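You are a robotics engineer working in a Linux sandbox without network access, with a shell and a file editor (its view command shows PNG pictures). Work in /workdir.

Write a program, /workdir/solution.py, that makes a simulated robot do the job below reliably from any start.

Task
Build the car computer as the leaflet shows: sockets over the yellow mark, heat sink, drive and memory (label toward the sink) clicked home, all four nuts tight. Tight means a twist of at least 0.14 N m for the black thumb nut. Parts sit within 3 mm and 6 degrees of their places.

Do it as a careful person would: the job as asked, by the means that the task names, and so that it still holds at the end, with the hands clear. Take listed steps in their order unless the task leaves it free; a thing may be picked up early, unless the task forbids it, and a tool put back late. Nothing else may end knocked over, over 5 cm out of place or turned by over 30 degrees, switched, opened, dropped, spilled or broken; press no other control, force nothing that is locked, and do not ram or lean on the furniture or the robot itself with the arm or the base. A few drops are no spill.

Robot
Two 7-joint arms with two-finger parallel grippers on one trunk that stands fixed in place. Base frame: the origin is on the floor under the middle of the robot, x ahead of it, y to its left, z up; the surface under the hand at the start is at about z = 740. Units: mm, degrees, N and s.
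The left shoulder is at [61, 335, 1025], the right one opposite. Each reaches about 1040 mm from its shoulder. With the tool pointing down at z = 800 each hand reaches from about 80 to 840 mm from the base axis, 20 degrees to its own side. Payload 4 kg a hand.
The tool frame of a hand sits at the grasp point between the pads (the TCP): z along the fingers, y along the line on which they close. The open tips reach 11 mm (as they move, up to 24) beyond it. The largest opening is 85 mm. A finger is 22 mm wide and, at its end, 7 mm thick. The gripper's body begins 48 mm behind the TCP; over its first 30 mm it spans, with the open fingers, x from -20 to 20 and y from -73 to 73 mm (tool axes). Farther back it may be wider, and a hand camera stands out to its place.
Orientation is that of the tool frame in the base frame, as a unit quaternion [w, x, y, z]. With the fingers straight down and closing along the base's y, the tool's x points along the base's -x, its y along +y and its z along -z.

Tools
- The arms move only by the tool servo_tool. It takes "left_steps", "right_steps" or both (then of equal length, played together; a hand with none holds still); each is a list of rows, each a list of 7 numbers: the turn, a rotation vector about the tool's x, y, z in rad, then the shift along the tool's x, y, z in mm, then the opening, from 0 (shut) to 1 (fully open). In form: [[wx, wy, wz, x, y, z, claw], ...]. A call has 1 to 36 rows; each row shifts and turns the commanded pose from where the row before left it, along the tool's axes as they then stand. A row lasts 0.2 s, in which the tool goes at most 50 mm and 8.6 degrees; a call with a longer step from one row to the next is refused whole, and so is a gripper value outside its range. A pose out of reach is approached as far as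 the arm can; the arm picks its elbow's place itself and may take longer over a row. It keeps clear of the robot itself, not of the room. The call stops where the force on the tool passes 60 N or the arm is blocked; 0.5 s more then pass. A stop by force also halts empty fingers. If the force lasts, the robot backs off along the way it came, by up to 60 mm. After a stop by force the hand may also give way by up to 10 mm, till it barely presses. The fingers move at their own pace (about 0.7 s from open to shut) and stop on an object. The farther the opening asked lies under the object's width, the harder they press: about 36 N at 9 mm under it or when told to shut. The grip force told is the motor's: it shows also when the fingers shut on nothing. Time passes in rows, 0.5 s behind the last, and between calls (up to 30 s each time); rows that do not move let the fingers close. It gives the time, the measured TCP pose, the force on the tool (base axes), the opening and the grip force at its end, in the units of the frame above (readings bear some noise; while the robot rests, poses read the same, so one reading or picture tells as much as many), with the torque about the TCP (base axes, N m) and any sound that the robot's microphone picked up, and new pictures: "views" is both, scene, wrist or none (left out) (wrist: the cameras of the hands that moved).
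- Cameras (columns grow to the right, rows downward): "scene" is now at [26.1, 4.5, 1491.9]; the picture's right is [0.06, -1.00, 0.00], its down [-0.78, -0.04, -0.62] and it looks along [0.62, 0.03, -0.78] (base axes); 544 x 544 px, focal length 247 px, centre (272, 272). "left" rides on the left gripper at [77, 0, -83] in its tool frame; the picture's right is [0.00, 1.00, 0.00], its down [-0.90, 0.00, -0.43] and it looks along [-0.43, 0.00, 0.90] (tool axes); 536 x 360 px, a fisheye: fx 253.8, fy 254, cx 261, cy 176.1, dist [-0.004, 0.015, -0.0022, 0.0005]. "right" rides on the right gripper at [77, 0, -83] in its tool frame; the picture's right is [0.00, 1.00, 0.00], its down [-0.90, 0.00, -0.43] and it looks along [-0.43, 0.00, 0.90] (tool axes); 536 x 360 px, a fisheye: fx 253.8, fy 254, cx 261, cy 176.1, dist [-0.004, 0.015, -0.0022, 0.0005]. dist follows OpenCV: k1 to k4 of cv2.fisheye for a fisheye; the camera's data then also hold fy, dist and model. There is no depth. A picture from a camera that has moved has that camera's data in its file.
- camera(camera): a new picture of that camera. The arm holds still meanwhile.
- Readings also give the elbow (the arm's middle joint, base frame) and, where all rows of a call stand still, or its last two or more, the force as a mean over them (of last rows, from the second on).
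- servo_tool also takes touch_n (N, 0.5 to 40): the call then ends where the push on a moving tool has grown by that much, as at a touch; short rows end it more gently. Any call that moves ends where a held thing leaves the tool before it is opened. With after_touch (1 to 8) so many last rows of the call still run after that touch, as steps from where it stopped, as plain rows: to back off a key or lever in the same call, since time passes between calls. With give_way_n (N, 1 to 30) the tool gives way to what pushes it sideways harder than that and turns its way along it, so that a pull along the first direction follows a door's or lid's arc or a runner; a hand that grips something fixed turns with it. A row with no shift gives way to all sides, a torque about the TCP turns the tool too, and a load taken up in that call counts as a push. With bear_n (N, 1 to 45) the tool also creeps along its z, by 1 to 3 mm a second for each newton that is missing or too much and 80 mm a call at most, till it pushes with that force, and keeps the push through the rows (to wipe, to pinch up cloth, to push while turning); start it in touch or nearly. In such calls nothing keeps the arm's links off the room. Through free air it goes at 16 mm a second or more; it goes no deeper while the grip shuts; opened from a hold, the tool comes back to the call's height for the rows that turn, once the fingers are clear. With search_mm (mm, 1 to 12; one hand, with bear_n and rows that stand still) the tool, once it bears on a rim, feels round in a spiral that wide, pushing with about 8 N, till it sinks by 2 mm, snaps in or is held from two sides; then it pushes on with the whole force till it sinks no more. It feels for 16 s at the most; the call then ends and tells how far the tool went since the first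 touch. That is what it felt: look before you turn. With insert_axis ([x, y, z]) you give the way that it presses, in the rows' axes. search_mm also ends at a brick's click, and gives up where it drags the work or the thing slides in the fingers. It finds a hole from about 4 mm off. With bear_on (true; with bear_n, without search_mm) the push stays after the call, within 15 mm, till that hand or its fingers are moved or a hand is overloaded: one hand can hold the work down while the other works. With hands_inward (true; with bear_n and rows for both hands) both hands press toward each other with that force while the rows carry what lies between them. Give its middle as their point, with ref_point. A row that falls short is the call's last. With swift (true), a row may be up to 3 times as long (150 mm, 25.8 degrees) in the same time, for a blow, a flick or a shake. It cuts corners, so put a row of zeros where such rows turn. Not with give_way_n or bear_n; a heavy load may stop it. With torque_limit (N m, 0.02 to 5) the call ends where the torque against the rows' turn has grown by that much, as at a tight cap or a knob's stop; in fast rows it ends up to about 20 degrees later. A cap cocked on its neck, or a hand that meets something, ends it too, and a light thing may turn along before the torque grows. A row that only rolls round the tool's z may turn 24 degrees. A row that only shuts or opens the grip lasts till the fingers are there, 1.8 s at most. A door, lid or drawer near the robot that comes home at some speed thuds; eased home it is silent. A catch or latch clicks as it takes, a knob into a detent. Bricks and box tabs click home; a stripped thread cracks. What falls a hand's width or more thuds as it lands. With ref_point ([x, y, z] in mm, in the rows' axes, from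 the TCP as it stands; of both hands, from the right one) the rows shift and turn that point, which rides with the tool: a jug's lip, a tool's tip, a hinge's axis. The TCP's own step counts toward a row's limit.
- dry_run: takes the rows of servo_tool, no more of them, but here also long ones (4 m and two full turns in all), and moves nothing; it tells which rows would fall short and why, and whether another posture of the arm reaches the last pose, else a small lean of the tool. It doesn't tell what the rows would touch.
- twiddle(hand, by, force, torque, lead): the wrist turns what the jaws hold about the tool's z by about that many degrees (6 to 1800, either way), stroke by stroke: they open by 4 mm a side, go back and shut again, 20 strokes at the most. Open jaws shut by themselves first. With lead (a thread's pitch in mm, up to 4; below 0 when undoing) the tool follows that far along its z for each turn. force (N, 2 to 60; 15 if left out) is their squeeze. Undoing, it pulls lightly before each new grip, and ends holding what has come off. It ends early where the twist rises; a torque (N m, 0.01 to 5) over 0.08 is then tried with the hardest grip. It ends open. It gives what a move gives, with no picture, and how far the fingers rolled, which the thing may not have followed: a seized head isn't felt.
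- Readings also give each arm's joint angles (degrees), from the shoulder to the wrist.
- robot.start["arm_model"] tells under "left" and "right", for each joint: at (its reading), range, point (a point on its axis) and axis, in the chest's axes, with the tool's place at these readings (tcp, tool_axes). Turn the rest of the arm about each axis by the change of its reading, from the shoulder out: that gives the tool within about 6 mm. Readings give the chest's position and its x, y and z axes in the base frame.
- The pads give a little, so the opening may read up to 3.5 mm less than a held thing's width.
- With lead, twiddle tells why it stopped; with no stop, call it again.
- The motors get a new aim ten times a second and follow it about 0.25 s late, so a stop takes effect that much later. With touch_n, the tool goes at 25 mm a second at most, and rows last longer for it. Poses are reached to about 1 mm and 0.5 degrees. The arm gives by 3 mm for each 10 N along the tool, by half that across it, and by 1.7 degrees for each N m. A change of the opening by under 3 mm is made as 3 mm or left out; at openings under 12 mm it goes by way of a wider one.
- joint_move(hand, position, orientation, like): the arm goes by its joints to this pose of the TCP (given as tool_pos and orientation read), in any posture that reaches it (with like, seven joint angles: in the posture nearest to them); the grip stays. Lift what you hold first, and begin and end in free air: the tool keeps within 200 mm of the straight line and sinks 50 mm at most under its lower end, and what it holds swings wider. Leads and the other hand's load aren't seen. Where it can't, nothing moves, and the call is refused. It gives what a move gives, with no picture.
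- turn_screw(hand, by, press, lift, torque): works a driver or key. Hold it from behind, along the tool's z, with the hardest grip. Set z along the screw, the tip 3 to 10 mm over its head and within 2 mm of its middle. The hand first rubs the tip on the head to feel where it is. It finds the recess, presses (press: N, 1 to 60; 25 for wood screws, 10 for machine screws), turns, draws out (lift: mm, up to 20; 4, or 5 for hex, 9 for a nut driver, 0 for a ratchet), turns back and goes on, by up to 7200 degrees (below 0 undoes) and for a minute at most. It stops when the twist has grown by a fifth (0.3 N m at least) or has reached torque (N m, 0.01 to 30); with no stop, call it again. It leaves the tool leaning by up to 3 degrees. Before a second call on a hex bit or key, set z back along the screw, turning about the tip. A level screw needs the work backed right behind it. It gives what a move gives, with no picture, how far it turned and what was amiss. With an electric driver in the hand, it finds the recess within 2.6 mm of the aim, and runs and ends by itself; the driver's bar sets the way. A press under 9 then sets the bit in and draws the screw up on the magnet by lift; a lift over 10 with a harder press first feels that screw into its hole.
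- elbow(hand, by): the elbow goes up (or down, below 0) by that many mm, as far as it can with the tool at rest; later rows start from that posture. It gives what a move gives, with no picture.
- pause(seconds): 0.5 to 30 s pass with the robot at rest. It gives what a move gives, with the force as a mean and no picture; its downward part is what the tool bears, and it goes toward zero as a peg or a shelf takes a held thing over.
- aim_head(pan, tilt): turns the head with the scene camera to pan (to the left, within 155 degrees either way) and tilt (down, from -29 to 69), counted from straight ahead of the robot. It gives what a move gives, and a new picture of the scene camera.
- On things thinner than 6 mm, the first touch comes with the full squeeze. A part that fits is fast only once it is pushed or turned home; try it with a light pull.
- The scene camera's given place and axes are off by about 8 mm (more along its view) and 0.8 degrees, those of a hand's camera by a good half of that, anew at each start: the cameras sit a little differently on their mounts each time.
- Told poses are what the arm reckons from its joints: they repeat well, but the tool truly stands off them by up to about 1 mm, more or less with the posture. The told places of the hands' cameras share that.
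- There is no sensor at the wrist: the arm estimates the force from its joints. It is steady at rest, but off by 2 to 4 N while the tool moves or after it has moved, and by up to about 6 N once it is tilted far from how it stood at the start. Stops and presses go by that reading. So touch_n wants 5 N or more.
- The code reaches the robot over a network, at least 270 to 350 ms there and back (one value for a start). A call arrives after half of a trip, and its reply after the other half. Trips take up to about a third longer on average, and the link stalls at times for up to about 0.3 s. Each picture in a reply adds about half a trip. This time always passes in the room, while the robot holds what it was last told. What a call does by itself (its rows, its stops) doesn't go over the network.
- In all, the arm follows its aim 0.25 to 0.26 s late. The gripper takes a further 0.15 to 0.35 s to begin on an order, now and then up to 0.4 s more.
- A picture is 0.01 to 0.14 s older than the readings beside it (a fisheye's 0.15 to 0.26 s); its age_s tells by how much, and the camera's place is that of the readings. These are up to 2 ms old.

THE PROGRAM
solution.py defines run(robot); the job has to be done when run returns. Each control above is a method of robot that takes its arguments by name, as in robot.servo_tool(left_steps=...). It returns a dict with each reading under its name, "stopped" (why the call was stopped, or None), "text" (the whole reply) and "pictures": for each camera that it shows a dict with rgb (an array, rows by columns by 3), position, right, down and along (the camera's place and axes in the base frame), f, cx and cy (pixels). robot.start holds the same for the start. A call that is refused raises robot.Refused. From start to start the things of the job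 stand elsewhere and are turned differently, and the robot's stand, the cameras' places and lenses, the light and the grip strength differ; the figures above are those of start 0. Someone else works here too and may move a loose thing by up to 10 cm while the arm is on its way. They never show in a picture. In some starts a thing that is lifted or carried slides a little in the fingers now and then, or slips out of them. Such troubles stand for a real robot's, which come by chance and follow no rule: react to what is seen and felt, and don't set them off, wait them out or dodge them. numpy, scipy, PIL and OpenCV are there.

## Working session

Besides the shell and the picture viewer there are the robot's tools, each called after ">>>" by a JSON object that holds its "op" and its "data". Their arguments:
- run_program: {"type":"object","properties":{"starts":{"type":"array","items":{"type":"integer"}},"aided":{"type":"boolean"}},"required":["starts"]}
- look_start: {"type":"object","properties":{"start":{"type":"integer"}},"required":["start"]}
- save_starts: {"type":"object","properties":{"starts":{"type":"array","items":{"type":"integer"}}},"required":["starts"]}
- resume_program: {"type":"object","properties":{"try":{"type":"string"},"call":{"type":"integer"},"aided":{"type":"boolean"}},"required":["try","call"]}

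Start 0 reads:
t: 0.0
left_tool_pos: [443.3, 125.1, 1096.6]
left_orientation: [0.001, -0.002, 1.0, 0.0]
left_ft_force: [0.0, -0.1, -0.1]
left_wrist_torque: [0.01, 0.0, -0.01]
left_grip_width: 85.1
left_finger_force: 0.1
left_joint angles: [7.2, 19.3, -30.5, 76.6, 9.7, 86.6, 142.9]
left_elbow: [195.2, 318.9, 1422.9]
right_tool_pos: [413.1, -201.6, 1084.9]
right_orientation: [0.0, -0.001, 1.0, -0.001]
right_ft_force: [0.0, 0.1, -0.1]
right_wrist_torque: [-0.02, 0.01, 0.0]
right_grip_width: 85.1
right_finger_force: 0.1
right_joint angles: [-30.7, 21.7, -72.0, 88.0, 20.7, 85.3, 138.2]
right_elbow: [183.9, -415.1, 1418.0]
chest position: [0.0, -0.0, 1024.7]
chest axes: [[1.0, 0.0004, 0.0], [-0.0004, 1.0, 0.0], [0.0, 0.0, 1.0]]
head pan, tilt: [3.2, 51.4]
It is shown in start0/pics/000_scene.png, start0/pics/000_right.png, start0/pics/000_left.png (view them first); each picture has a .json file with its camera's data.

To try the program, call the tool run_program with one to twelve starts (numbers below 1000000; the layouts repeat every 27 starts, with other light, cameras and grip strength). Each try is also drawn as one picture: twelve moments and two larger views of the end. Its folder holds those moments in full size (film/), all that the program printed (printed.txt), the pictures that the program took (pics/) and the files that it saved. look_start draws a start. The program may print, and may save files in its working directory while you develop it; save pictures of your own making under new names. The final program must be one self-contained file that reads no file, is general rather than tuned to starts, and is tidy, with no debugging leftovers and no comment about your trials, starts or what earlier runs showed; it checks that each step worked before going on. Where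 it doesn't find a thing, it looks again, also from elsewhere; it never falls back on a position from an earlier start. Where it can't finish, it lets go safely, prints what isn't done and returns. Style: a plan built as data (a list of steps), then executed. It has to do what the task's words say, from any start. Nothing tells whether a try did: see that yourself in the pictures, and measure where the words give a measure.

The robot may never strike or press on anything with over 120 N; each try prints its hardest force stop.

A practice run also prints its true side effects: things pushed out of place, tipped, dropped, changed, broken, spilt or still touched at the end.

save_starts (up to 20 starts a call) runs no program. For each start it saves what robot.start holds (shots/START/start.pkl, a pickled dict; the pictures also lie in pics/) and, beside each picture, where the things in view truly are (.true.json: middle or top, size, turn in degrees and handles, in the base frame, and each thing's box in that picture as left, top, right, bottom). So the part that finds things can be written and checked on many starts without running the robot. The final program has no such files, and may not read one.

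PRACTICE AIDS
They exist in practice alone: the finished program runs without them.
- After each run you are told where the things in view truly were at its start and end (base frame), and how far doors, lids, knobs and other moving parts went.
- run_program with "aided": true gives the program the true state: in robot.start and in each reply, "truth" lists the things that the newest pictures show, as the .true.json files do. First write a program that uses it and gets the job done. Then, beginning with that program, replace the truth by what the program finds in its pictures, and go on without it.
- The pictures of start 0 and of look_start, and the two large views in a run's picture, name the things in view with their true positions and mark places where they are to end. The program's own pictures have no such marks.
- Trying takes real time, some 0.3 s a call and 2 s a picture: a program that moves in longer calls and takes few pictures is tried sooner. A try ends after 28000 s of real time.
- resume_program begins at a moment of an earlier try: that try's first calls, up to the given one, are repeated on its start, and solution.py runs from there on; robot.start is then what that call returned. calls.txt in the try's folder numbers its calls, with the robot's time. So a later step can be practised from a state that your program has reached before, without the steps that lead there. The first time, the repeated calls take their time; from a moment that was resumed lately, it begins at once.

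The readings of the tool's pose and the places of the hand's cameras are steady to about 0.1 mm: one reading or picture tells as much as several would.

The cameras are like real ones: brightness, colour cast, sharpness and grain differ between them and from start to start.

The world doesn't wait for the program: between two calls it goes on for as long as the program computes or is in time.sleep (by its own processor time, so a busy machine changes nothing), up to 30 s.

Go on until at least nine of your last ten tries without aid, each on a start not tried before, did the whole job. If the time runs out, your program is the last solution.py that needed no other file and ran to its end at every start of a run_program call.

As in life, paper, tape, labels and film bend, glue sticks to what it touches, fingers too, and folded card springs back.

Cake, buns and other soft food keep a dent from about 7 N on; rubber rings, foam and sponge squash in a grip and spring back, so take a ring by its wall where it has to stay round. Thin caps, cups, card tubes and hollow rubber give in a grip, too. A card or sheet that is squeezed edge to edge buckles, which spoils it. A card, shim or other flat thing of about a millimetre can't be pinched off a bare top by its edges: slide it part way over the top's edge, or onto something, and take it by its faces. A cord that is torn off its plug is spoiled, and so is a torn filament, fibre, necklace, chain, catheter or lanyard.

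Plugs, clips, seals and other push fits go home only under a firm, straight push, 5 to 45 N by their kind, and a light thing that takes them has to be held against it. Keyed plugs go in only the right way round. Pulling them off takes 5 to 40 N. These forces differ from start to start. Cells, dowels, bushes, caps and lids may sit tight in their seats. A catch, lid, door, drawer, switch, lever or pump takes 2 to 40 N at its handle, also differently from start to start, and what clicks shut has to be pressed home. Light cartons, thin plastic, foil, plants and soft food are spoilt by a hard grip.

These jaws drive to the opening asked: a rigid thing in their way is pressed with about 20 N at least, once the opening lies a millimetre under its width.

```bash
cd /workdir; ls -laR . | head -50; cat start0/pics/*.json; nproc; free -g; python3 -c "import cv2, numpy, scipy; print(cv2.__version__, numpy.__version__, scipy.__version__)"
```

```text
.:
total 16
drwxr-xr-x  4 agent agent 4096 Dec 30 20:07 .
drwxr-xr-x 22 root  root  4096 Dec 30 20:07 ..
drwxr-xr-x  2 agent agent 4096 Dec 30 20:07 pics
drwxr-xr-x  3 agent agent 4096 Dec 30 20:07 start0

./pics:
total 8
drwxr-xr-x 2 agent agent 4096 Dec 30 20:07 .
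drwxr-xr-x 4 agent agent 4096 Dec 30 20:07 ..

./start0:
total 12
drwxr-xr-x 3 agent agent 4096 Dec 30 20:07 .
drwxr-xr-x 4 agent agent 4096 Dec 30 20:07 ..
drwxr-xr-x 2 agent agent 4096 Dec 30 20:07 pics

./start0/pics:
total 988
drwxr-xr-x 2 agent agent   4096 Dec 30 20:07 .
drwxr-xr-x 3 agent agent   4096 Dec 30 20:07 ..
-rw-r--r-- 1 agent agent    267 Jan  1  1970 000_left.json
-rw-r--r-- 1 agent agent 307451 Jan  1  1970 000_left.png
-rw-r--r-- 1 agent agent    271 Jan  1  1970 000_right.json
-rw-r--r-- 1 agent agent 267981 Jan  1  1970 000_right.png
-rw-r--r-- 1 agent agent    191 Jan  1  1970 000_scene.json
-rw-r--r-- 1 agent agent 406625 Jan  1  1970 000_scene.png
{"position": [366.8, 124.2, 1179.2], "right": [-0.004, 1.0, -0.0009], "down": [0.9016, 0.004, 0.4327], "along": [0.4327, 0.0009, -0.9015], "f": 253.8, "cx": 261.0, "cy": 176.1, "fy": 254.0, "dist": [-0.004, 0.015, -0.0022, 0.0005], "model": "fisheye", "age_s": 0.191}{"position": [336.8, -201.1, 1167.3], "right": [-0.0001, 1.0, -0.0007], "down": [0.9025, 0.0005, 0.4307], "along": [0.4307, -0.0006, -0.9025], "f": 253.8, "cx": 261.0, "cy": 176.1, "fy": 254.0, "dist": [-0.004, 0.015, -0.0022, 0.0005], "model": "fisheye", "age_s": 0.174}{"position": [26.1, 4.5, 1491.9], "right": [0.0558, -0.9984, 0.0], "down": [-0.78, -0.0436, -0.6243], "along": [0.6233, 0.0348, -0.7812], "f": 246.9, "cx": 272.0, "cy": 272.0, "age_s": 0.033}2
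               total        used        free      shared  buff/cache   available
Mem:               3           0           3           0           0           3
Swap:              0           0           0
4.12.0 2.3.5 1.16.1
```

View /workdir/start0/pics/000_scene.png

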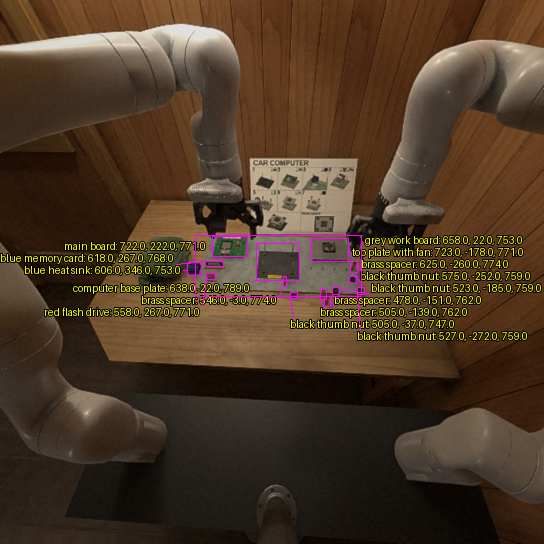

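View /workdir/start0/pics/000_right.png

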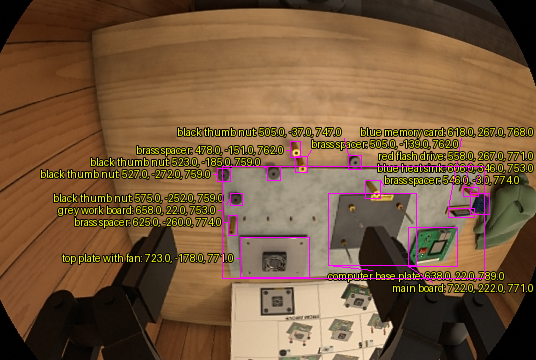

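View /workdir/start0/pics/000_left.png

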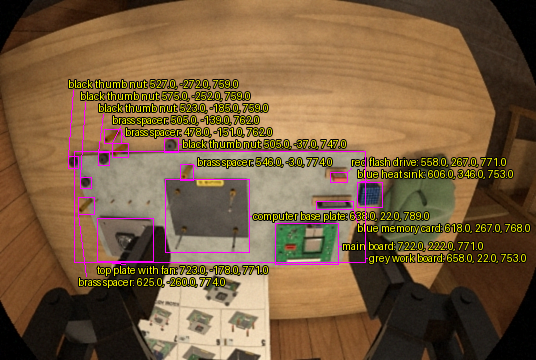

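>>> {"op": "save_starts", "data": {"starts": [0,1,2,3,4,5,6,7,8,9,10,11,12,13]}}

```text
shots/0: start.pkl, pics/000_scene.true.json, pics/000_right.true.json, pics/000_left.true.json
shots/1: start.pkl, pics/000_scene.true.json, pics/000_right.true.json, pics/000_left.true.json
shots/2: start.pkl, pics/000_scene.true.json, pics/000_right.true.json, pics/000_left.true.json
shots/3: start.pkl, pics/000_scene.true.json, pics/000_right.true.json, pics/000_left.true.json
shots/4: start.pkl, pics/000_scene.true.json, pics/000_right.true.json, pics/000_left.true.json
shots/5: start.pkl, pics/000_scene.true.json, pics/000_right.true.json, pics/000_left.true.json
shots/6: start.pkl, pics/000_scene.true.json, pics/000_right.true.json, pics/000_left.true.json
shots/7: start.pkl, pics/000_scene.true.json, pics/000_right.true.json, pics/000_left.true.json
shots/8: start.pkl, pics/000_scene.true.json, pics/000_right.true.json, pics/000_left.true.json
shots/9: start.pkl, pics/000_scene.true.json, pics/000_right.true.json, pics/000_left.true.json
shots/10: start.pkl, pics/000_scene.true.json, pics/000_right.true.json, pics/000_left.true.json
shots/11: start.pkl, pics/000_scene.true.json, pics/000_right.true.json, pics/000_left.true.json
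shots/12: start.pkl, pics/000_scene.true.json, pics/000_right.true.json, pics/000_left.true.json
shots/13: start.pkl, pics/000_scene.true.json, pics/000_right.true.json, pics/000_left.true.json
```

>>> {"op": "look_start", "data": {"start": 1}}

```text
t: 0.0
left_tool_pos: [445.7, 112.4, 1086.9]
left_orientation: [0.0, 0.0, 1.0, 0.0]
left_ft_force: [-0.1, 0.1, 0.1]
left_wrist_torque: [-0.01, -0.02, 0.0]
left_grip_width: 85.1
left_finger_force: 0.1
left_joint angles: [14.2, 19.6, -22.3, 76.6, 7.3, 85.2, 144.1]
left_elbow: [196.1, 301.9, 1422.3]
right_tool_pos: [506.0, -370.3, 1004.8]
right_orientation: [0.001, 0.0, 1.0, 0.0]
right_ft_force: [-0.2, 0.0, -0.2]
right_wrist_torque: [-0.02, 0.0, 0.0]
right_grip_width: 85.1
right_finger_force: 0.0
right_joint angles: [28.8, 26.2, 51.6, 89.5, -21.0, 74.5, -154.4]
right_elbow: [230.0, -244.9, 1399.9]
chest position: [-0.1, 0.1, 1024.7]
chest axes: [[1.0, 0.0, 0.0], [0.0, 1.0, 0.0], [0.0, 0.0, 1.0]]
head pan, tilt: [-10.9, 57.4]
pictures: runs/002_start1/pics/000_scene.png, runs/002_start1/pics/000_right.png, runs/002_start1/pics/000_left.png
```

```bash
cd /workdir; ls -R shots/0 runs | head -50; cat shots/0/pics/000_scene.true.json; echo; python3 -c "
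import pickle
s=pickle.load(open('shots/0/start.pkl','rb'))
for k,v in s.items():
    if k=='pictures':
        for c,p in v.items(): print(c,{a:(b if a!='rgb' else b.shape) for a,b in p.items()})
    else: print(k,':',v)
"
```

```text
runs:
002_start1

runs/002_start1:
pics

runs/002_start1/pics:
000_left.json
000_left.png
000_right.json
000_right.png
000_scene.json
000_scene.png

shots/0:
pics
start.pkl

shots/0/pics:
000_left.json
000_left.png
000_left.true.json
000_right.json
000_right.png
000_right.true.json
000_scene.json
000_scene.png
000_scene.true.json
{"time_s": 0.0, "things": [{"name": "computer base plate", "centre": [638.0, 22.0, 789.0], "size": [160.0, 136.0, 74.0], "yaw": -90.0, "tilt": 0, "foot_top_z": [752.0, 826.0], "box": [256, 243, 299, 280]}, {"name": "main board", "centre": [722.0, 222.0, 771.0], "size": [128.0, 109.0, 18.0], "yaw": -90.0, "tilt": 0, "foot_top_z": [762.0, 780.0], "box": [212, 236, 247, 256]}, {"name": "top plate with fan", "centre": [723.0, -178.0, 771.0], "size": [140.0, 116.0, 18.0], "yaw": -90.0, "tilt": 0, "foot_top_z": [762.0, 780.0], "handles": [[723.0, -178.0, 773.0]], "box": [311, 238, 348, 261]}, {"name": "brass spacer", "centre": [546.0, -3.0, 774.0], "size": [12.0, 12.0, 45.0], "yaw": -9.0, "tilt": 0, "foot_top_z": [752.0, 797.0], "box": [283, 276, 286, 286]}, {"name": "brass spacer", "centre": [478.0, -151.0, 762.0], "size": [12.0, 12.0, 45.0], "yaw": 70.0, "tilt": 0, "foot_top_z": [740.0, 785.0], "box": [324, 296, 330, 306]}, {"name": "brass spacer", "centre": [505.0, -139.0, 762.0], "size": [12.0, 12.0, 45.0], "yaw": 175.0, "tilt": 0, "foot_top_z": [740.0, 785.0], "box": [320, 289, 326, 299]}, {"name": "brass spacer", "centre": [625.0, -260.0, 774.0], "size": [12.0, 12.0, 45.0], "yaw": 30.0, "tilt": 0, "foot_top_z": [752.0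, 797.0], "box": [350, 261, 357, 272]}, {"name": "blue heat sink", "centre": [606.0, 346.0, 753.0], "size": [40.0, 40.0, 26.0], "yaw": -87.0, "tilt": 0, "foot_top_z": [740.0, 766.0], "box": [187, 262, 201, 275]}, {"name": "blue memory card", "centre": [618.0, 267.0, 768.0], "size": [68.0, 3.0, 30.0], "yaw": -90.0, "tilt": 0, "foot_top_z": [753.0, 783.0], "box": [205, 261, 223, 266]}, {"name": "red flash drive", "centre": [558.0, 267.0, 771.0], "size": [25.0, 8.0, 36.0], "yaw": -90.0, "tilt": 0, "foot_top_z": [753.0, 788.0], "box": [206, 273, 215, 279]}, {"name": "black thumb nut", "centre": [505.0, -37.0, 747.0], "size": [22.0, 22.0, 15.0], "yaw": 61.0, "tilt": 0, "foot_top_z": [740.0, 755.0], "box": [290, 292, 297, 298]}, {"name": "black thumb nut", "centre": [523.0, -185.0, 759.0], "size": [22.0, 22.0, 15.0], "yaw": -51.0, "tilt": 0, "foot_top_z": [752.0, 767.0], "box": [332, 287, 339, 294]}, {"name": "black thumb nut", "centre": [575.0, -252.0, 759.0], "size": [22.0, 22.0, 15.0], "yaw": 32.0, "tilt": 0, "foot_top_z": [752.0, 767.0], "box": [349, 276, 356, 283]}, {"name": "black thumb nut", "centre": [527.0, -272.0, 759.0], "size": [22.0, 22.0, 15.0], "yaw": 21.0, "tilt": 0, "foot_top_z": [752.0, 767.0], "box": [357, 287, 364, 294]}, {"name": "grey work board", "centre": [658.0, 22.0, 753.0], "size": [600.0, 280.0, 26.0], "yaw": -90.0, "tilt": 0, "foot_top_z": [740.0, 766.0], "box": [195, 235, 361, 296]}]}
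stopped : None
text : t: 0.0
left_tool_pos: [443.3, 125.1, 1096.6]
left_orientation: [0.001, -0.002, 1.0, 0.0]
left_ft_force: [0.0, -0.1, -0.1]
left_wrist_torque: [0.01, 0.0, -0.01]
left_grip_width: 85.1
left_finger_force: 0.1
left_joint angles: [7.2, 19.3, -30.5, 76.6, 9.7, 86.6, 142.9]
left_elbow: [195.2, 318.9, 1422.9]
right_tool_pos: [413.1, -201.6, 1084.9]
right_orientation: [0.0, -0.001, 1.0, -0.001]
right_ft_force: [0.0, 0.1, -0.1]
right_wrist_torque: [-0.02, 0.01, 0.0]
right_grip_width: 85.1
right_finger_force: 0.1
right_joint angles: [-30.7, 21.7, -72.0, 88.0, 20.7, 85.3, 138.2]
right_elbow: [183.9, -415.1, 1418.0]
chest position: [0.0, -0.0, 1024.7]
chest axes: [[1.0, 0.0004, 0.0], [-0.0004, 1.0, 0.0], [0.0, 0.0, 1.0]]
head pan, tilt: [3.2, 51.4]
t : 0.0
left_tool_pos : [443.3, 125.1, 1096.6]
left_orientation : [0.001, -0.002, 1.0, 0.0]
left_ft_force : [0.0, -0.1, -0.1]
left_wrist_torque : [0.01, 0.0, -0.01]
left_grip_width : 85.1
left_finger_force : 0.1
left_joint angles : [7.2, 19.3, -30.5, 76.6, 9.7, 86.6, 142.9]
left_elbow : [195.2, 318.9, 1422.9]
right_tool_pos : [413.1, -201.6, 1084.9]
right_orientation : [0.0, -0.001, 1.0, -0.001]
right_ft_force : [0.0, 0.1, -0.1]
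right_wrist_torque : [-0.02, 0.01, 0.0]
right_grip_width : 85.1
right_finger_force : 0.1
right_joint angles : [-30.7, 21.7, -72.0, 88.0, 20.7, 85.3, 138.2]
right_elbow : [183.9, -415.1, 1418.0]
chest position : [0.0, -0.0, 1024.7]
chest axes : [[1.0, 0.0004, 0.0], [-0.0004, 1.0, 0.0], [0.0, 0.0, 1.0]]
head pan, tilt : [3.2, 51.4]
scene {'position': array([  26.1,    4.5, 1491.9]), 'right': array([ 0.0558, -0.9984,  0.    ]), 'down': array([-0.78  , -0.0436, -0.6243]), 'along': array([ 0.6233,  0.0348, -0.7812]), 'f': 246.9, 'cx': 272.0, 'cy': 272.0, 'age_s': 0.033, 'rgb': (544, 544, 3)}
right {'position': array([ 336.8, -201.1, 1167.3]), 'right': array([-1.e-04,  1.e+00, -7.e-04]), 'down': array([9.025e-01, 5.000e-04, 4.307e-01]), 'along': array([ 4.307e-01, -6.000e-04, -9.025e-01]), 'f': 253.8, 'cx': 261.0, 'cy': 176.1, 'fy': 254.0, 'dist': array([-0.004 ,  0.015 , -0.0022,  0.0005]), 'model': 'fisheye', 'age_s': 0.174, 'rgb': (360, 536, 3)}
left {'position': array([ 366.8,  124.2, 1179.2]), 'right': array([-4.e-03,  1.e+00, -9.e-04]), 'down': array([0.9016, 0.004 , 0.4327]), 'along': array([ 4.327e-01,  9.000e-04, -9.015e-01]), 'f': 253.8, 'cx': 261.0, 'cy': 176.1, 'fy': 254.0, 'dist': array([-0.004 ,  0.015 , -0.0022,  0.0005]), 'model': 'fisheye', 'age_s': 0.191, 'rgb': (360, 536, 3)}
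arm_model : {'left': {'at': [7.24, 19.27, -30.52, 76.56, 9.7, 86.6, 142.85], 'range': [[-175.0, 175.0], [-126.0, 126.0], [-175.0, 175.0], [2.0, 145.0], [-175.0, 175.0], [-117.0, 117.0], [-175.0, 175.0]], 'point': [[60.0, 330.0, -128.4], [60.7, 335.3, 0.0], [130.4, 332.9, 198.6], [195.5, 319.1, 398.3], [358.2, 189.1, 387.4], [442.7, 125.5, 381.3], [442.9, 125.2, 213.9]], 'axis': [[0.0, 0.0, -1.0], [0.1261, 0.992, 0.0], [0.3274, -0.0416, 0.944], [0.5841, 0.7942, -0.1676], [0.7985, -0.5993, -0.0572], [0.6003, 0.7998, 0.0006], [0.0021, -0.0008, -1.0]], 'slides': [False, False, False, False, False, False, False], 'tcp': [443.2, 125.1, 71.8], 'tool_axes': [[-1.0, -0.0045, -0.0021], [-0.0045, 1.0, -0.0008], [0.0021, -0.0008, -1.0]]}, 'right': {'at': [-30.7, 21.67, -71.98, 88.04, 20.66, 85.32, 138.25], 'range': [[-175.0, 175.0], [-126.0, 126.0], [-175.0, 175.0], [2.0, 145.0], [-175.0, 175.0], [-117.0, 117.0], [-175.0, 175.0]], 'point': [[60.0, -330.0, -128.4], [57.3, -334.6, 0.0], [120.8, -379.8, 195.5], [183.7, -414.8, 393.3], [334.8, -271.9, 378.4], [413.4, -201.4, 369.6], [413.3, -201.4, 202.2]], 'axis': [[0.0, 0.0, 1.0], [0.5106, 0.8598, 0.0], [-0.3175, 0.1885, -0.9293], [-0.602, 0.7171, 0.3511], [-0.7431, -0.6641, 0.0823], [-0.6664, 0.7456, -0.0006], [0.0001, 0.0009, 1.0]], 'slides': [False, False, False, False, False, False, False], 'tcp': [413.2, -201.5, 60.1], 'tool_axes': [[-1.0, -0.0006, 0.0001], [-0.0006, 1.0, -0.0009], [-0.0001, -0.0009, -1.0]]}}
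```

View /workdir/runs/002_start1/pics/000_scene.png

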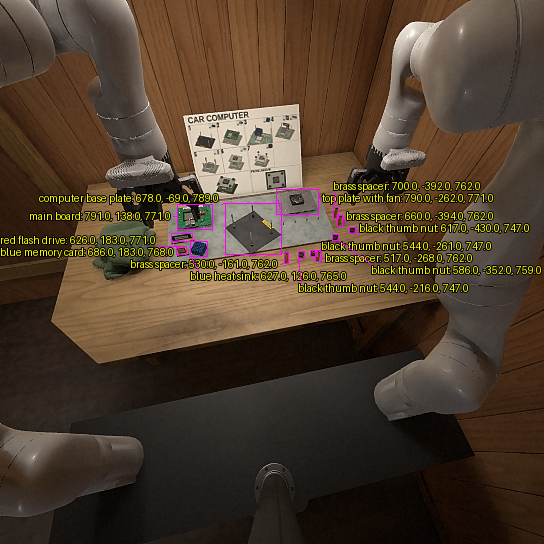

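>>> {"op": "save_starts", "data": {"starts": [14,15,16,17,18,19,20,21,22,23,24,25,26]}}

```text
shots/14: start.pkl, pics/000_scene.true.json, pics/000_right.true.json, pics/000_left.true.json
shots/15: start.pkl, pics/000_scene.true.json, pics/000_right.true.json, pics/000_left.true.json
shots/16: start.pkl, pics/000_scene.true.json, pics/000_right.true.json, pics/000_left.true.json
shots/17: start.pkl, pics/000_scene.true.json, pics/000_right.true.json, pics/000_left.true.json
shots/18: start.pkl, pics/000_scene.true.json, pics/000_right.true.json, pics/000_left.true.json
shots/19: start.pkl, pics/000_scene.true.json, pics/000_right.true.json, pics/000_left.true.json
shots/20: start.pkl, pics/000_scene.true.json, pics/000_right.true.json, pics/000_left.true.json
shots/21: start.pkl, pics/000_scene.true.json, pics/000_right.true.json, pics/000_left.true.json
shots/22: start.pkl, pics/000_scene.true.json, pics/000_right.true.json, pics/000_left.true.json
shots/23: start.pkl, pics/000_scene.true.json, pics/000_right.true.json, pics/000_left.true.json
shots/24: start.pkl, pics/000_scene.true.json, pics/000_right.true.json, pics/000_left.true.json
shots/25: start.pkl, pics/000_scene.true.json, pics/000_right.true.json, pics/000_left.true.json
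shots/26: start.pkl, pics/000_scene.true.json, pics/000_right.true.json, pics/000_left.true.json
```

```bash
cd /workdir; cat > tab.py <<'E'
import json,pickle,glob,os
for s in range(27):
    if not os.path.exists(f'shots/{s}'): continue
    T={}
    th=[]
    for c in ['scene','left','right']:
        for t in json.load(open(f'shots/{s}/pics/000_{c}.true.json'))['things']:
            k=(t['name'],tuple(t['centre']))
            if k not in T: T[k]=t
    st=pickle.load(open(f'shots/{s}/start.pkl','rb'))
    print('== ',s,st['left_tool_pos'],st['right_tool_pos'],st['head pan, tilt'] if 'head pan, tilt' in st else '')
    print('  ','; '.join(f"{t['name'].split()[-1] if 'plate' not in t['name'] and 'board' not in t['name'] else t['name'][:8]} {t['centre'][0]:.0f},{t['centre'][1]:.0f},{t['foot_top_z'][0]:.0f} {t['yaw']:.0f}"+(f" T{t['tilt']}" if t['tilt'] else '') for t in T.values()))
E
python3 tab.py
```

```text
==  0 [443.3, 125.1, 1096.6] [413.1, -201.6, 1084.9] [3.2, 51.4]
   computer 638,22,752 -90; main boa 722,222,762 -90; top plat 723,-178,762 -90; spacer 546,-3,752 -9; spacer 478,-151,740 70; spacer 505,-139,740 175; spacer 625,-260,752 30; sink 606,346,740 -87; card 618,267,753 -90; drive 558,267,753 -90; nut 505,-37,740 61; nut 523,-185,752 -51; nut 575,-252,752 32; nut 527,-272,752 21; grey wor 658,22,740 -90
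==  1 [445.7, 112.4, 1086.9] [506.0, -370.3, 1004.8] [-10.9, 57.4]
   computer 678,-69,752 28; main boa 791,138,762 -90; top plat 790,-262,762 -90; spacer 530,-161,740 -26; spacer 660,-394,740 -157; spacer 517,-268,740 159; spacer 700,-392,740 10; sink 627,126,752 154; card 686,183,753 -90; drive 626,183,753 -90; nut 544,-261,740 -89 T180; nut 544,-216,740 103; nut 617,-430,740 -104; nut 586,-352,752 138
==  2 [408.7, 212.1, 1094.5] [482.8, -250.0, 1069.7] [9.8, 59.1]
   computer 594,17,752 -91; main boa 682,216,762 -91; top plat 676,-184,762 -91; spacer 447,-26,740 6; spacer 500,-151,752 -124; spacer 466,28,740 20; spacer 499,-98,752 -134; sink 646,326,740 -3 T36; card 578,263,753 -91; drive 518,263,753 -91; nut 502,-3,752 88; nut 437,-160,740 -43; nut 516,-236,752 45; nut 428,-231,740 3; grey wor 614,17,740 -91
==  3 [523.8, 145.8, 1025.2] [468.7, -275.8, 1090.1] [5.6, 43.3]
   computer 588,22,752 -90; main boa 672,222,762 -90; top plat 673,-178,762 -90; spacer 510,-130,752 116; spacer 431,-29,740 -175; spacer 440,32,738 -88 T90; spacer 435,-87,740 -145; sink 502,334,740 -135 T20; card 568,267,753 -90; drive 508,267,753 -90; nut 570,-296,740 -33; nut 433,-191,740 140; nut 501,-298,740 -121; nut 450,-322,740 -29; grey wor 608,22,740 -90; leaflet 874,28,740 -92
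==  4 [459.0, 30.9, 993.7] [458.9, -291.4, 1038.6] [-13.7, 58.6]
   computer 648,-83,752 -91; main boa 738,115,762 -91; top plat 728,-285,762 -91; spacer 461,-220,740 120; spacer 498,-281,740 175; spacer 528,-177,752 57; spacer 575,-285,752 -108; sink 633,34,752 4; card 634,162,753 -91; drive 574,164,753 -91; nut 535,-134,752 60; nut 477,-73,740 -128; nut 468,-331,740 107; nut 538,-390,735 104 T38; grey wor 668,-84,740 -91
==  5 [444.3, 117.5, 1044.4] [489.6, -236.6, 991.3] [8.3, 61.2]
   computer 588,22,752 -90; main boa 672,222,762 -90; top plat 673,-178,762 -90; spacer 460,-130,740 179; spacer 476,-59,752 -43; spacer 501,-190,752 -55; spacer 452,-182,740 -10; sink 593,347,740 -128 T14; card 568,267,753 -90; drive 508,267,753 -90; nut 431,-84,740 58; nut 430,28,740 -94 T180; nut 530,-297,740 -2; nut 433,-261,740 137; grey wor 608,22,740 -90
==  6 [528.9, 125.2, 1007.4] [489.0, -237.2, 1071.2] [-0.2, 62.1]
   computer 588,22,752 -90; main boa 672,222,762 -90; top plat 673,-178,762 -90; spacer 415,-128,740 -139; spacer 502,-190,752 -109; spacer 470,-139,752 -119; spacer 540,-127,752 104; sink 616,334,740 -25 T21; card 568,267,753 -90; drive 508,267,753 -90; nut 451,31,740 -75; nut 454,-29,740 50; nut 526,-337,740 -163; nut 457,-197,740 -118; grey wor 608,22,740 -90; leaflet 873,14,740 -90
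==  7 [510.2, 188.1, 1046.1] [483.1, -249.6, 1019.3] [7.7, 51.7]Traceback (most recent call last):
  File "/workdir/tab.py", line 12, in <module>
    print('  ','; '.join(f"{t['name'].split()[-1] if 'plate' not in t['name'] and 'board' not in t['name'] else t['name'][:8]} {t['centre'][0]:.0f},{t['centre'][1]:.0f},{t['foot_top_z'][0]:.0f} {t['yaw']:.0f}"+(f" T{t['tilt']}" if t['tilt'] else '') for t in T.values()))
               ~~~~~~~~~^^^^^^^^^^^^^^^^^^^^^^^^^^^^^^^^^^^^^^^^^^^^^^^^^^^^^^^^^^^^^^^^^^^^^^^^^^^^^^^^^^^^^^^^^^^^^^^^^^^^^^^^^^^^^^^^^^^^^^^^^^^^^^^^^^^^^^^^^^^^^^^^^^^^^^^^^^^^^^^^^^^^^^^^^^^^^^^^^^^^^^^^^^^^^^^^^^^^^^^^^^^^^^^^^^^^^^^^^^^^^^^^^^^^^^^^^^^^^^^^^^^^^^
  File "/workdir/tab.py", line 12, in <genexpr>
    print('  ','; '.join(f"{t['name'].split()[-1] if 'plate' not in t['name'] and 'board' not in t['name'] else t['name'][:8]} {t['centre'][0]:.0f},{t['centre'][1]:.0f},{t['foot_top_z'][0]:.0f} {t['yaw']:.0f}"+(f" T{t['tilt']}" if t['tilt'] else '') for t in T.values()))
                                                                                                                                                                          ~^^^^^^^^^^^^^^
KeyError: 'foot_top_z'
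```

```bash
cd /workdir; cat > tab.py <<'E'
import json,pickle,glob,os
for s in range(7,27):
    T={}
    for c in ['scene','left','right']:
        for t in json.load(open(f'shots/{s}/pics/000_{c}.true.json'))['things']:
            k=(t['name'],tuple(t.get('centre',t.get('top',[0,0,0]))))
            if k not in T: T[k]=t
    st=pickle.load(open(f'shots/{s}/start.pkl','rb'))
    print('== ',s)
    o=[]
    for t in T.values():
        if 'foot_top_z' not in t: o.append(str(t)); continue
        n=t['name'].split()[-1] if 'plate' not in t['name'] and 'board' not in t['name'] else t['name'][:4]
        o.append(f"{n} {t['centre'][0]:.0f},{t['centre'][1]:.0f},{t['foot_top_z'][0]:.0f} {t['yaw']:.0f}"+(f" T{t['tilt']}" if t['tilt'] else ''))
    print('  ','; '.join(o))
E
python3 tab.py; python3 - <<'E'
import json
for s in [2,3,4]:
    for t in json.load(open(f'/workdir/shots/{s}/pics/000_scene.true.json'))['things']:
        if t.get('tilt') or 'leaf' in t['name']: print(s,t)
E
```

```text
==  7
   comp 588,22,752 -90; main 672,222,762 -90; top  673,-178,762 -90; spacer 424,-41,740 156; spacer 565,-294,740 -180; spacer 442,-159,740 -49; spacer 414,-69,740 -66; sink 426,186,740 130; card 568,267,753 -90; drive 508,267,753 -90; nut 451,-108,740 -170; nut 440,-6,740 -93; nut 454,-240,740 107; nut 543,-246,752 -113; grey 608,22,740 -90; {'name': 'green work shorts', 'centre': [582.0, 481.0, 773.0], 'corners': [[477.0, 536.0, 741.0], [508.0, 388.0, 774.0], [731.0, 443.0, 742.0], [706.0, 562.0, 743.0]], 'top_z': 855.0, 'own_corners': [[572.0, 435.0, 741.0], [701.0, 444.0, 741.0], [700.0, 548.0, 745.0], [552.0, 574.0, 742.0]], 'lies_open': 0.18, 'neck': [658.0, 501.0, 741.0], 'box': [151, 237, 208, 284]}
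==  8
   comp 588,22,752 -90; main 672,222,762 -90; top  673,-178,762 -90; spacer 435,-15,740 174; spacer 441,18,740 -97; spacer 487,-1,752 -162; spacer 444,-162,740 112; sink 509,318,752 13; card 568,267,753 -90; drive 508,267,753 -90; nut 611,-305,736 134 T90; nut 469,-124,752 115; nut 475,-245,752 -69; nut 428,-248,740 -69; {'name': 'green work shorts', 'centre': [582.0, 481.0, 773.0], 'corners': [[477.0, 536.0, 741.0], [508.0, 388.0, 774.0], [731.0, 444.0, 742.0], [706.0, 562.0, 743.0]], 'top_z': 855.0, 'own_corners': [[572.0, 435.0, 741.0], [701.0, 444.0, 741.0], [700.0, 549.0, 745.0], [552.0, 574.0, 742.0]], 'lies_open': 0.18, 'neck': [658.0, 501.0, 741.0], 'box': [92, 225, 161, 285]}; grey 608,22,740 -90
==  9
   comp 588,22,752 -90; main 672,222,762 -90; top  673,-178,762 -90; spacer 545,-136,752 38; spacer 490,18,752 -179; spacer 412,-193,740 -94; spacer 594,-304,738 178 T90; sink 516,338,740 23 T18; card 568,267,753 -90; drive 508,267,753 -90; nut 497,-141,752 92; nut 451,-73,740 163; nut 547,-296,740 -126; nut 531,-200,752 -73; grey 608,22,740 -90; {'name': 'green work shorts', 'centre': [582.0, 481.0, 773.0], 'corners': [[477.0, 536.0, 741.0], [508.0, 388.0, 774.0], [731.0, 444.0, 742.0], [706.0, 562.0, 743.0]], 'top_z': 855.0, 'own_corners': [[572.0, 435.0, 741.0], [701.0, 444.0, 741.0], [700.0, 549.0, 745.0], [552.0, 574.0, 742.0]], 'lies_open': 0.18, 'neck': [658.0, 501.0, 741.0], 'box': [141, 181, 203, 234]}
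==  10
   comp 676,26,752 -7; main 772,222,762 -90; top  773,-178,762 -90; spacer 556,-144,740 -66; spacer 515,-51,740 -157; spacer 518,-104,740 118; spacer 692,-138,752 118; sink 615,211,752 -54; card 668,267,753 -90; drive 608,267,753 -90; nut 613,-112,752 8; nut 545,5,740 158; nut 557,-251,740 -35; nut 653,-323,740 96 T180; grey 708,22,740 -90; {'name': 'green work shorts', 'centre': [682.0, 481.0, 773.0], 'corners': [[577.0, 536.0, 741.0], [608.0, 388.0, 774.0], [831.0, 444.0, 742.0], [806.0, 562.0, 743.0]], 'top_z': 855.0, 'own_corners': [[672.0, 436.0, 741.0], [801.0, 444.0, 741.0], [800.0, 549.0, 745.0], [652.0, 574.0, 742.0]], 'lies_open': 0.18, 'neck': [758.0, 501.0, 741.0], 'box': [80, 283, 146, 340]}
==  11
   comp 638,-28,752 -90; main 722,172,762 -90; top  723,-228,762 -90; spacer 549,-28,752 18; spacer 625,-303,752 -97; spacer 482,-233,740 -34; spacer 491,-145,740 -170; sink 472,204,740 139; card 618,217,753 -90; drive 558,217,753 -90; nut 482,-104,740 -29; nut 538,-113,752 -132; nut 536,-253,752 159; nut 519,-346,740 2; {'name': 'green work shorts', 'centre': [632.0, 431.0, 773.0], 'corners': [[527.0, 486.0, 741.0], [558.0, 338.0, 774.0], [781.0, 394.0, 742.0], [756.0, 512.0, 743.0]], 'top_z': 855.0, 'own_corners': [[622.0, 385.0, 741.0], [751.0, 394.0, 741.0], [750.0, 499.0, 745.0], [602.0, 524.0, 742.0]], 'lies_open': 0.18, 'neck': [708.0, 451.0, 741.0], 'box': [136, 267, 192, 315]}; grey 658,-28,740 -90
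==  12
   comp 638,22,752 -90; main 722,222,762 -90; top  723,-178,762 -90; spacer 605,-130,752 -136; spacer 530,-58,752 28; spacer 498,-136,740 170; spacer 640,-305,740 80; sink 575,142,752 -24; card 618,267,753 -90; drive 558,267,753 -90; nut 497,-58,740 -174; nut 493,11,740 -56; nut 570,-302,740 -31; nut 523,-254,752 123; grey 658,22,740 -90
==  13
   comp 638,22,752 -90; main 722,222,762 -90; top  723,-178,762 -90; spacer 492,-118,738 91 T90; spacer 584,-115,752 -171; spacer 526,-192,752 29; spacer 544,-46,752 -139; sink 502,133,740 145 T17; card 618,267,753 -90; drive 558,267,753 -90; nut 470,-136,740 89; nut 466,-76,740 -138; nut 523,-339,740 -156; nut 583,-210,752 -77; grey 658,22,740 -90; {'name': 'green work shorts', 'centre': [632.0, 481.0, 773.0], 'corners': [[527.0, 536.0, 741.0], [558.0, 388.0, 774.0], [781.0, 444.0, 742.0], [756.0, 562.0, 743.0]], 'top_z': 855.0, 'own_corners': [[622.0, 435.0, 741.0], [751.0, 444.0, 741.0], [750.0, 549.0, 745.0], [602.0, 574.0, 742.0]], 'lies_open': 0.18, 'neck': [708.0, 501.0, 741.0], 'box': [133, 222, 188, 270]}
==  14
   comp 640,-28,752 -90; main 724,172,762 -90; top  726,-228,762 -90; spacer 511,-71,740 -161; spacer 490,-150,740 -143; spacer 528,-211,752 117; spacer 619,-164,752 127; sink 496,134,740 26 T21; card 620,217,753 -90; drive 560,216,753 -90; nut 470,-112,740 49; nut 574,-226,752 154; nut 510,-257,740 -76; nut 472,-328,740 55; {'name': 'green work shorts', 'centre': [632.0, 431.0, 773.0], 'corners': [[527.0, 486.0, 741.0], [558.0, 338.0, 774.0], [781.0, 394.0, 742.0], [756.0, 512.0, 743.0]], 'top_z': 855.0, 'own_corners': [[622.0, 385.0, 741.0], [751.0, 394.0, 741.0], [750.0, 499.0, 745.0], [602.0, 524.0, 742.0]], 'lies_open': 0.18, 'neck': [708.0, 451.0, 741.0], 'box': [109, 250, 167, 302]}; grey 660,-28,740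 -90
==  15
   comp 588,22,752 -90; main 672,222,762 -90; top  673,-178,762 -90; spacer 591,-209,752 -118; spacer 409,-120,740 -43; spacer 476,-49,752 -73; spacer 432,22,740 -145; sink 458,252,740 -6 T35; card 568,267,753 -90; drive 508,267,753 -90; nut 420,-81,740 -157; nut 438,-15,740 -58; nut 546,-302,740 140; nut 493,-319,740 -75; grey 608,22,740 -90; {'name': 'green work shorts', 'centre': [582.0, 481.0, 773.0], 'corners': [[477.0, 536.0, 741.0], [508.0, 388.0, 774.0], [731.0, 444.0, 742.0], [706.0, 562.0, 743.0]], 'top_z': 855.0, 'own_corners': [[572.0, 435.0, 741.0], [701.0, 444.0, 741.0], [700.0, 549.0, 745.0], [552.0, 574.0, 742.0]], 'lies_open': 0.18, 'neck': [658.0, 501.0, 741.0], 'box': [129, 203, 187, 252]}
==  16
   comp 596,12,752 -90; main 679,212,762 -90; top  682,-188,762 -90; spacer 449,-42,740 -31; spacer 540,-151,752 28; spacer 488,-54,752 -93; spacer 552,-113,752 164; sink 421,227,740 121; card 574,257,753 -90; drive 514,256,753 -90; nut 569,-210,752 91; nut 448,-187,740 45; nut 517,-208,752 -90; nut 447,-298,740 15; grey 616,12,740 -90; {'name': 'green work shorts', 'centre': [582.0, 481.0, 773.0], 'corners': [[477.0, 536.0, 741.0], [508.0, 388.0, 774.0], [731.0, 443.0, 742.0], [706.0, 562.0, 743.0]], 'top_z': 855.0, 'own_corners': [[572.0, 435.0, 741.0], [701.0, 444.0, 741.0], [700.0, 548.0, 745.0], [552.0, 574.0, 742.0]], 'lies_open': 0.18, 'neck': [658.0, 501.0, 741.0], 'box': [126, 287, 183, 337]}
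==  17
   comp 688,22,752 -90; main 772,222,762 -90; top  773,-178,762 -90; spacer 562,-95,740 -158; spacer 674,-305,740 35; spacer 540,-202,738 100 T90; spacer 533,-142,740 -153; sink 577,172,752 18; card 668,267,753 -90; drive 608,267,753 -90; nut 518,-83,740 2; nut 508,-178,740 -95; nut 624,-232,752 25; nut 581,-295,740 -68
==  18
   comp 588,22,752 -90; main 672,222,762 -90; top  673,-178,762 -90; spacer 566,-292,740 -87; spacer 433,-43,740 130; spacer 411,-193,740 76; spacer 459,-45,740 -87; sink 451,156,740 87 T23; card 568,267,753 -90; drive 508,267,753 -90; nut 587,-110,752 134; nut 581,-249,752 -45; nut 507,-225,752 -139; nut 505,-295,740 -111; grey 608,22,740 -90; {'name': 'green work shorts', 'centre': [582.0, 481.0, 773.0], 'corners': [[477.0, 536.0, 741.0], [508.0, 388.0, 774.0], [731.0, 444.0, 742.0], [706.0, 562.0, 743.0]], 'top_z': 855.0, 'own_corners': [[572.0, 435.0, 741.0], [701.0, 444.0, 741.0], [700.0, 549.0, 745.0], [552.0, 574.0, 742.0]], 'lies_open': 0.18, 'neck': [658.0, 501.0, 741.0], 'box': [93, 231, 162, 291]}
==  19
   comp 599,8,752 88; main 672,222,762 -90; top  673,-178,762 -90; spacer 477,21,752 -128; spacer 487,-124,752 -164; spacer 443,1,740 98; spacer 592,-162,752 -32; sink 556,153,752 77; card 568,267,753 -90; drive 508,267,753 -90; nut 586,-115,752 152; nut 416,-74,740 -108; nut 512,-308,740 73; nut 553,-292,740 64; grey 608,22,740 -90; {'name': 'green work shorts', 'centre': [582.0, 481.0, 773.0], 'corners': [[477.0, 536.0, 741.0], [508.0, 388.0, 774.0], [731.0, 444.0, 742.0], [706.0, 562.0, 743.0]], 'top_z': 855.0, 'own_corners': [[572.0, 435.0, 741.0], [701.0, 444.0, 741.0], [700.0, 549.0, 745.0], [552.0, 574.0, 742.0]], 'lies_open': 0.18, 'neck': [658.0, 501.0, 741.0], 'box': [94, 183, 167, 246]}
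==  20
   comp 459,31,739 -83 T8; main 672,222,762 -90; top  673,-178,762 -90; spacer 596,-83,752 -73; spacer 507,-156,752 180; spacer 491,-123,752 102; spacer 561,-270,752 29; sink 433,203,740 -46; card 568,267,753 -90; drive 508,267,753 -90; nut 538,-112,752 -10; nut 435,-142,740 -164; nut 466,-294,735 144 T90; nut 481,-325,740 138; grey 608,22,740 -90
==  21
   comp 594,13,752 -89; main 676,214,762 -89; top  681,-186,762 -89; spacer 433,-59,740 -127; spacer 464,-116,740 -44; spacer 581,-311,738 1 T90; spacer 438,-174,740 72; sink 442,134,740 -45; card 571,257,753 -89; drive 511,257,753 -89; nut 478,-6,752 -114; nut 543,-108,752 -50; nut 556,-335,740 -51; nut 429,-253,740 162; grey 614,13,740 -89
==  22
   comp 638,-28,752 -90; main 722,172,762 -90; top  723,-228,762 -90; spacer 472,-172,740 -12; spacer 525,-22,752 1; spacer 493,-76,740 -78; spacer 491,-228,738 86 T90; sink 524,106,752 -94; card 618,217,753 -90; drive 558,217,753 -90; nut 524,-153,752 107; nut 590,-170,752 -178; nut 483,-298,740 33; nut 495,-377,740 15; grey 658,-28,740 -90; {'name': 'green work shorts', 'centre': [632.0, 431.0, 773.0], 'corners': [[527.0, 486.0, 741.0], [558.0, 338.0, 774.0], [781.0, 394.0, 742.0], [756.0, 512.0, 743.0]], 'top_z': 855.0, 'own_corners': [[622.0, 385.0, 741.0], [751.0, 394.0, 741.0], [750.0, 499.0, 745.0], [602.0, 524.0, 742.0]], 'lies_open': 0.18, 'neck': [708.0, 451.0, 741.0], 'box': [91, 259, 157, 319]}
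==  23
   comp 688,-78,752 -90; main 772,122,762 -90; top  773,-278,762 -90; spacer 645,-185,752 35; spacer 545,-253,740 -35; spacer 663,-252,752 115; spacer 604,-268,752 126; sink 670,41,752 89; card 668,167,753 -90; drive 608,167,753 -90; nut 535,-109,740 -13; nut 533,-157,740 -79 T180; nut 583,-320,752 -2; nut 535,-416,740 -180; grey 708,-78,740 -90; {'name': 'green work shorts', 'centre': [682.0, 381.0, 773.0], 'corners': [[577.0, 436.0, 741.0], [608.0, 288.0, 774.0], [831.0, 344.0, 742.0], [806.0, 462.0, 743.0]], 'top_z': 855.0, 'own_corners': [[672.0, 336.0, 741.0], [801.0, 344.0, 741.0], [800.0, 449.0, 745.0], [652.0, 474.0, 742.0]], 'lies_open': 0.18, 'neck': [758.0, 401.0, 741.0], 'box': [120, 239, 180, 292]}
==  24
   comp 588,22,752 -90; main 672,222,762 -90; top  673,-178,762 -90; spacer 428,3,740 96; spacer 558,-122,752 -114; spacer 559,-152,752 -119; spacer 462,-175,740 -114; sink 428,257,740 -45; card 568,267,753 -90; drive 508,267,753 -90; nut 575,-275,752 79; nut 471,13,752 -167; nut 519,-290,740 163; nut 447,-290,740 14; grey 608,22,740 -90
==  25
   comp 607,-83,752 161; main 722,122,762 -90; top  723,-278,762 -90; spacer 638,-322,752 30; spacer 533,-286,752 -147; spacer 484,-239,740 80; spacer 500,-278,740 -135; sink 543,104,752 -50; card 618,167,753 -90; drive 558,167,753 -90; nut 628,-377,752 -178; nut 519,-206,752 146; nut 583,-306,752 100; nut 557,-409,740 135 T180; grey 658,-78,740 -90
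==  26
   comp 638,-28,752 -90; main 722,172,762 -90; top  723,-228,762 -90; spacer 571,-188,752 -155; spacer 622,-141,752 -67; spacer 493,-115,740 54; spacer 489,-153,738 -90 T90; sink 492,140,740 48 T14; card 618,217,753 -90; drive 558,217,753 -90; nut 537,-76,752 -116; nut 613,-356,740 -36; nut 591,-251,752 4; nut 463,-266,740 0; grey 658,-28,740 -90; {'name': 'green work shorts', 'centre': [632.0, 431.0, 773.0], 'corners': [[527.0, 486.0, 741.0], [558.0, 338.0, 774.0], [781.0, 394.0, 742.0], [756.0, 512.0, 743.0]], 'top_z': 855.0, 'own_corners': [[622.0, 385.0, 741.0], [751.0, 394.0, 741.0], [750.0, 499.0, 745.0], [602.0, 524.0, 742.0]], 'lies_open': 0.18, 'neck': [708.0, 451.0, 741.0], 'box': [73, 270, 145, 335]}
2 {'name': 'blue heat sink', 'centre': [646.0, 326.0, 762.0], 'size': [40.0, 40.0, 26.0], 'yaw': -3.0, 'tilt': 36, 'foot_top_z': [740.0, 784.0], 'box': [223, 219, 235, 231]}
3 {'name': 'brass spacer', 'centre': [440.0, 32.0, 746.0], 'size': [12.0, 12.0, 45.0], 'yaw': -88.0, 'tilt': 90, 'foot_top_z': [738.0, 753.0], 'box': [277, 336, 281, 349]}
3 {'name': 'blue heat sink', 'centre': [502.0, 334.0, 761.0], 'size': [40.0, 40.0, 26.0], 'yaw': -135.0, 'tilt': 20, 'foot_top_z': [740.0, 783.0], 'box': [197, 311, 212, 326]}
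3 {'name': 'computer leaflet', 'centre': [874.0, 28.0, 873.0], 'size': [420.0, 193.0, 265.0], 'yaw': -92.0, 'tilt': 0, 'foot_top_z': [740.0, 1005.0], 'box': [242, 212, 338, 283]}
4 {'name': 'black thumb nut', 'centre': [538.0, -390.0, 749.0], 'size': [22.0, 22.0, 15.0], 'yaw': 104.0, 'tilt': 38, 'foot_top_z': [735.0, 764.0], 'box': [343, 230, 349, 237]}
```

```bash
cd /workdir; mkdir -p v; python3 - <<'E'
import pickle,cv2,numpy as np
s=pickle.load(open('shots/0/start.pkl','rb'))
im=s['pictures']['scene']['rgb']
c=im[150:320,170:380]
cv2.imwrite('v/a.png',cv2.resize(c[:,:,::-1],None,fx=5,fy=5,interpolation=cv2.INTER_CUBIC))
im=s['pictures']['left']['rgb']
c=im[100:360,50:470]
cv2.imwrite('v/b.png',cv2.resize(c[::-1,::-1,::-1],None,fx=3,fy=3,interpolation=cv2.INTER_CUBIC))
E
```

```text
(no output)
```

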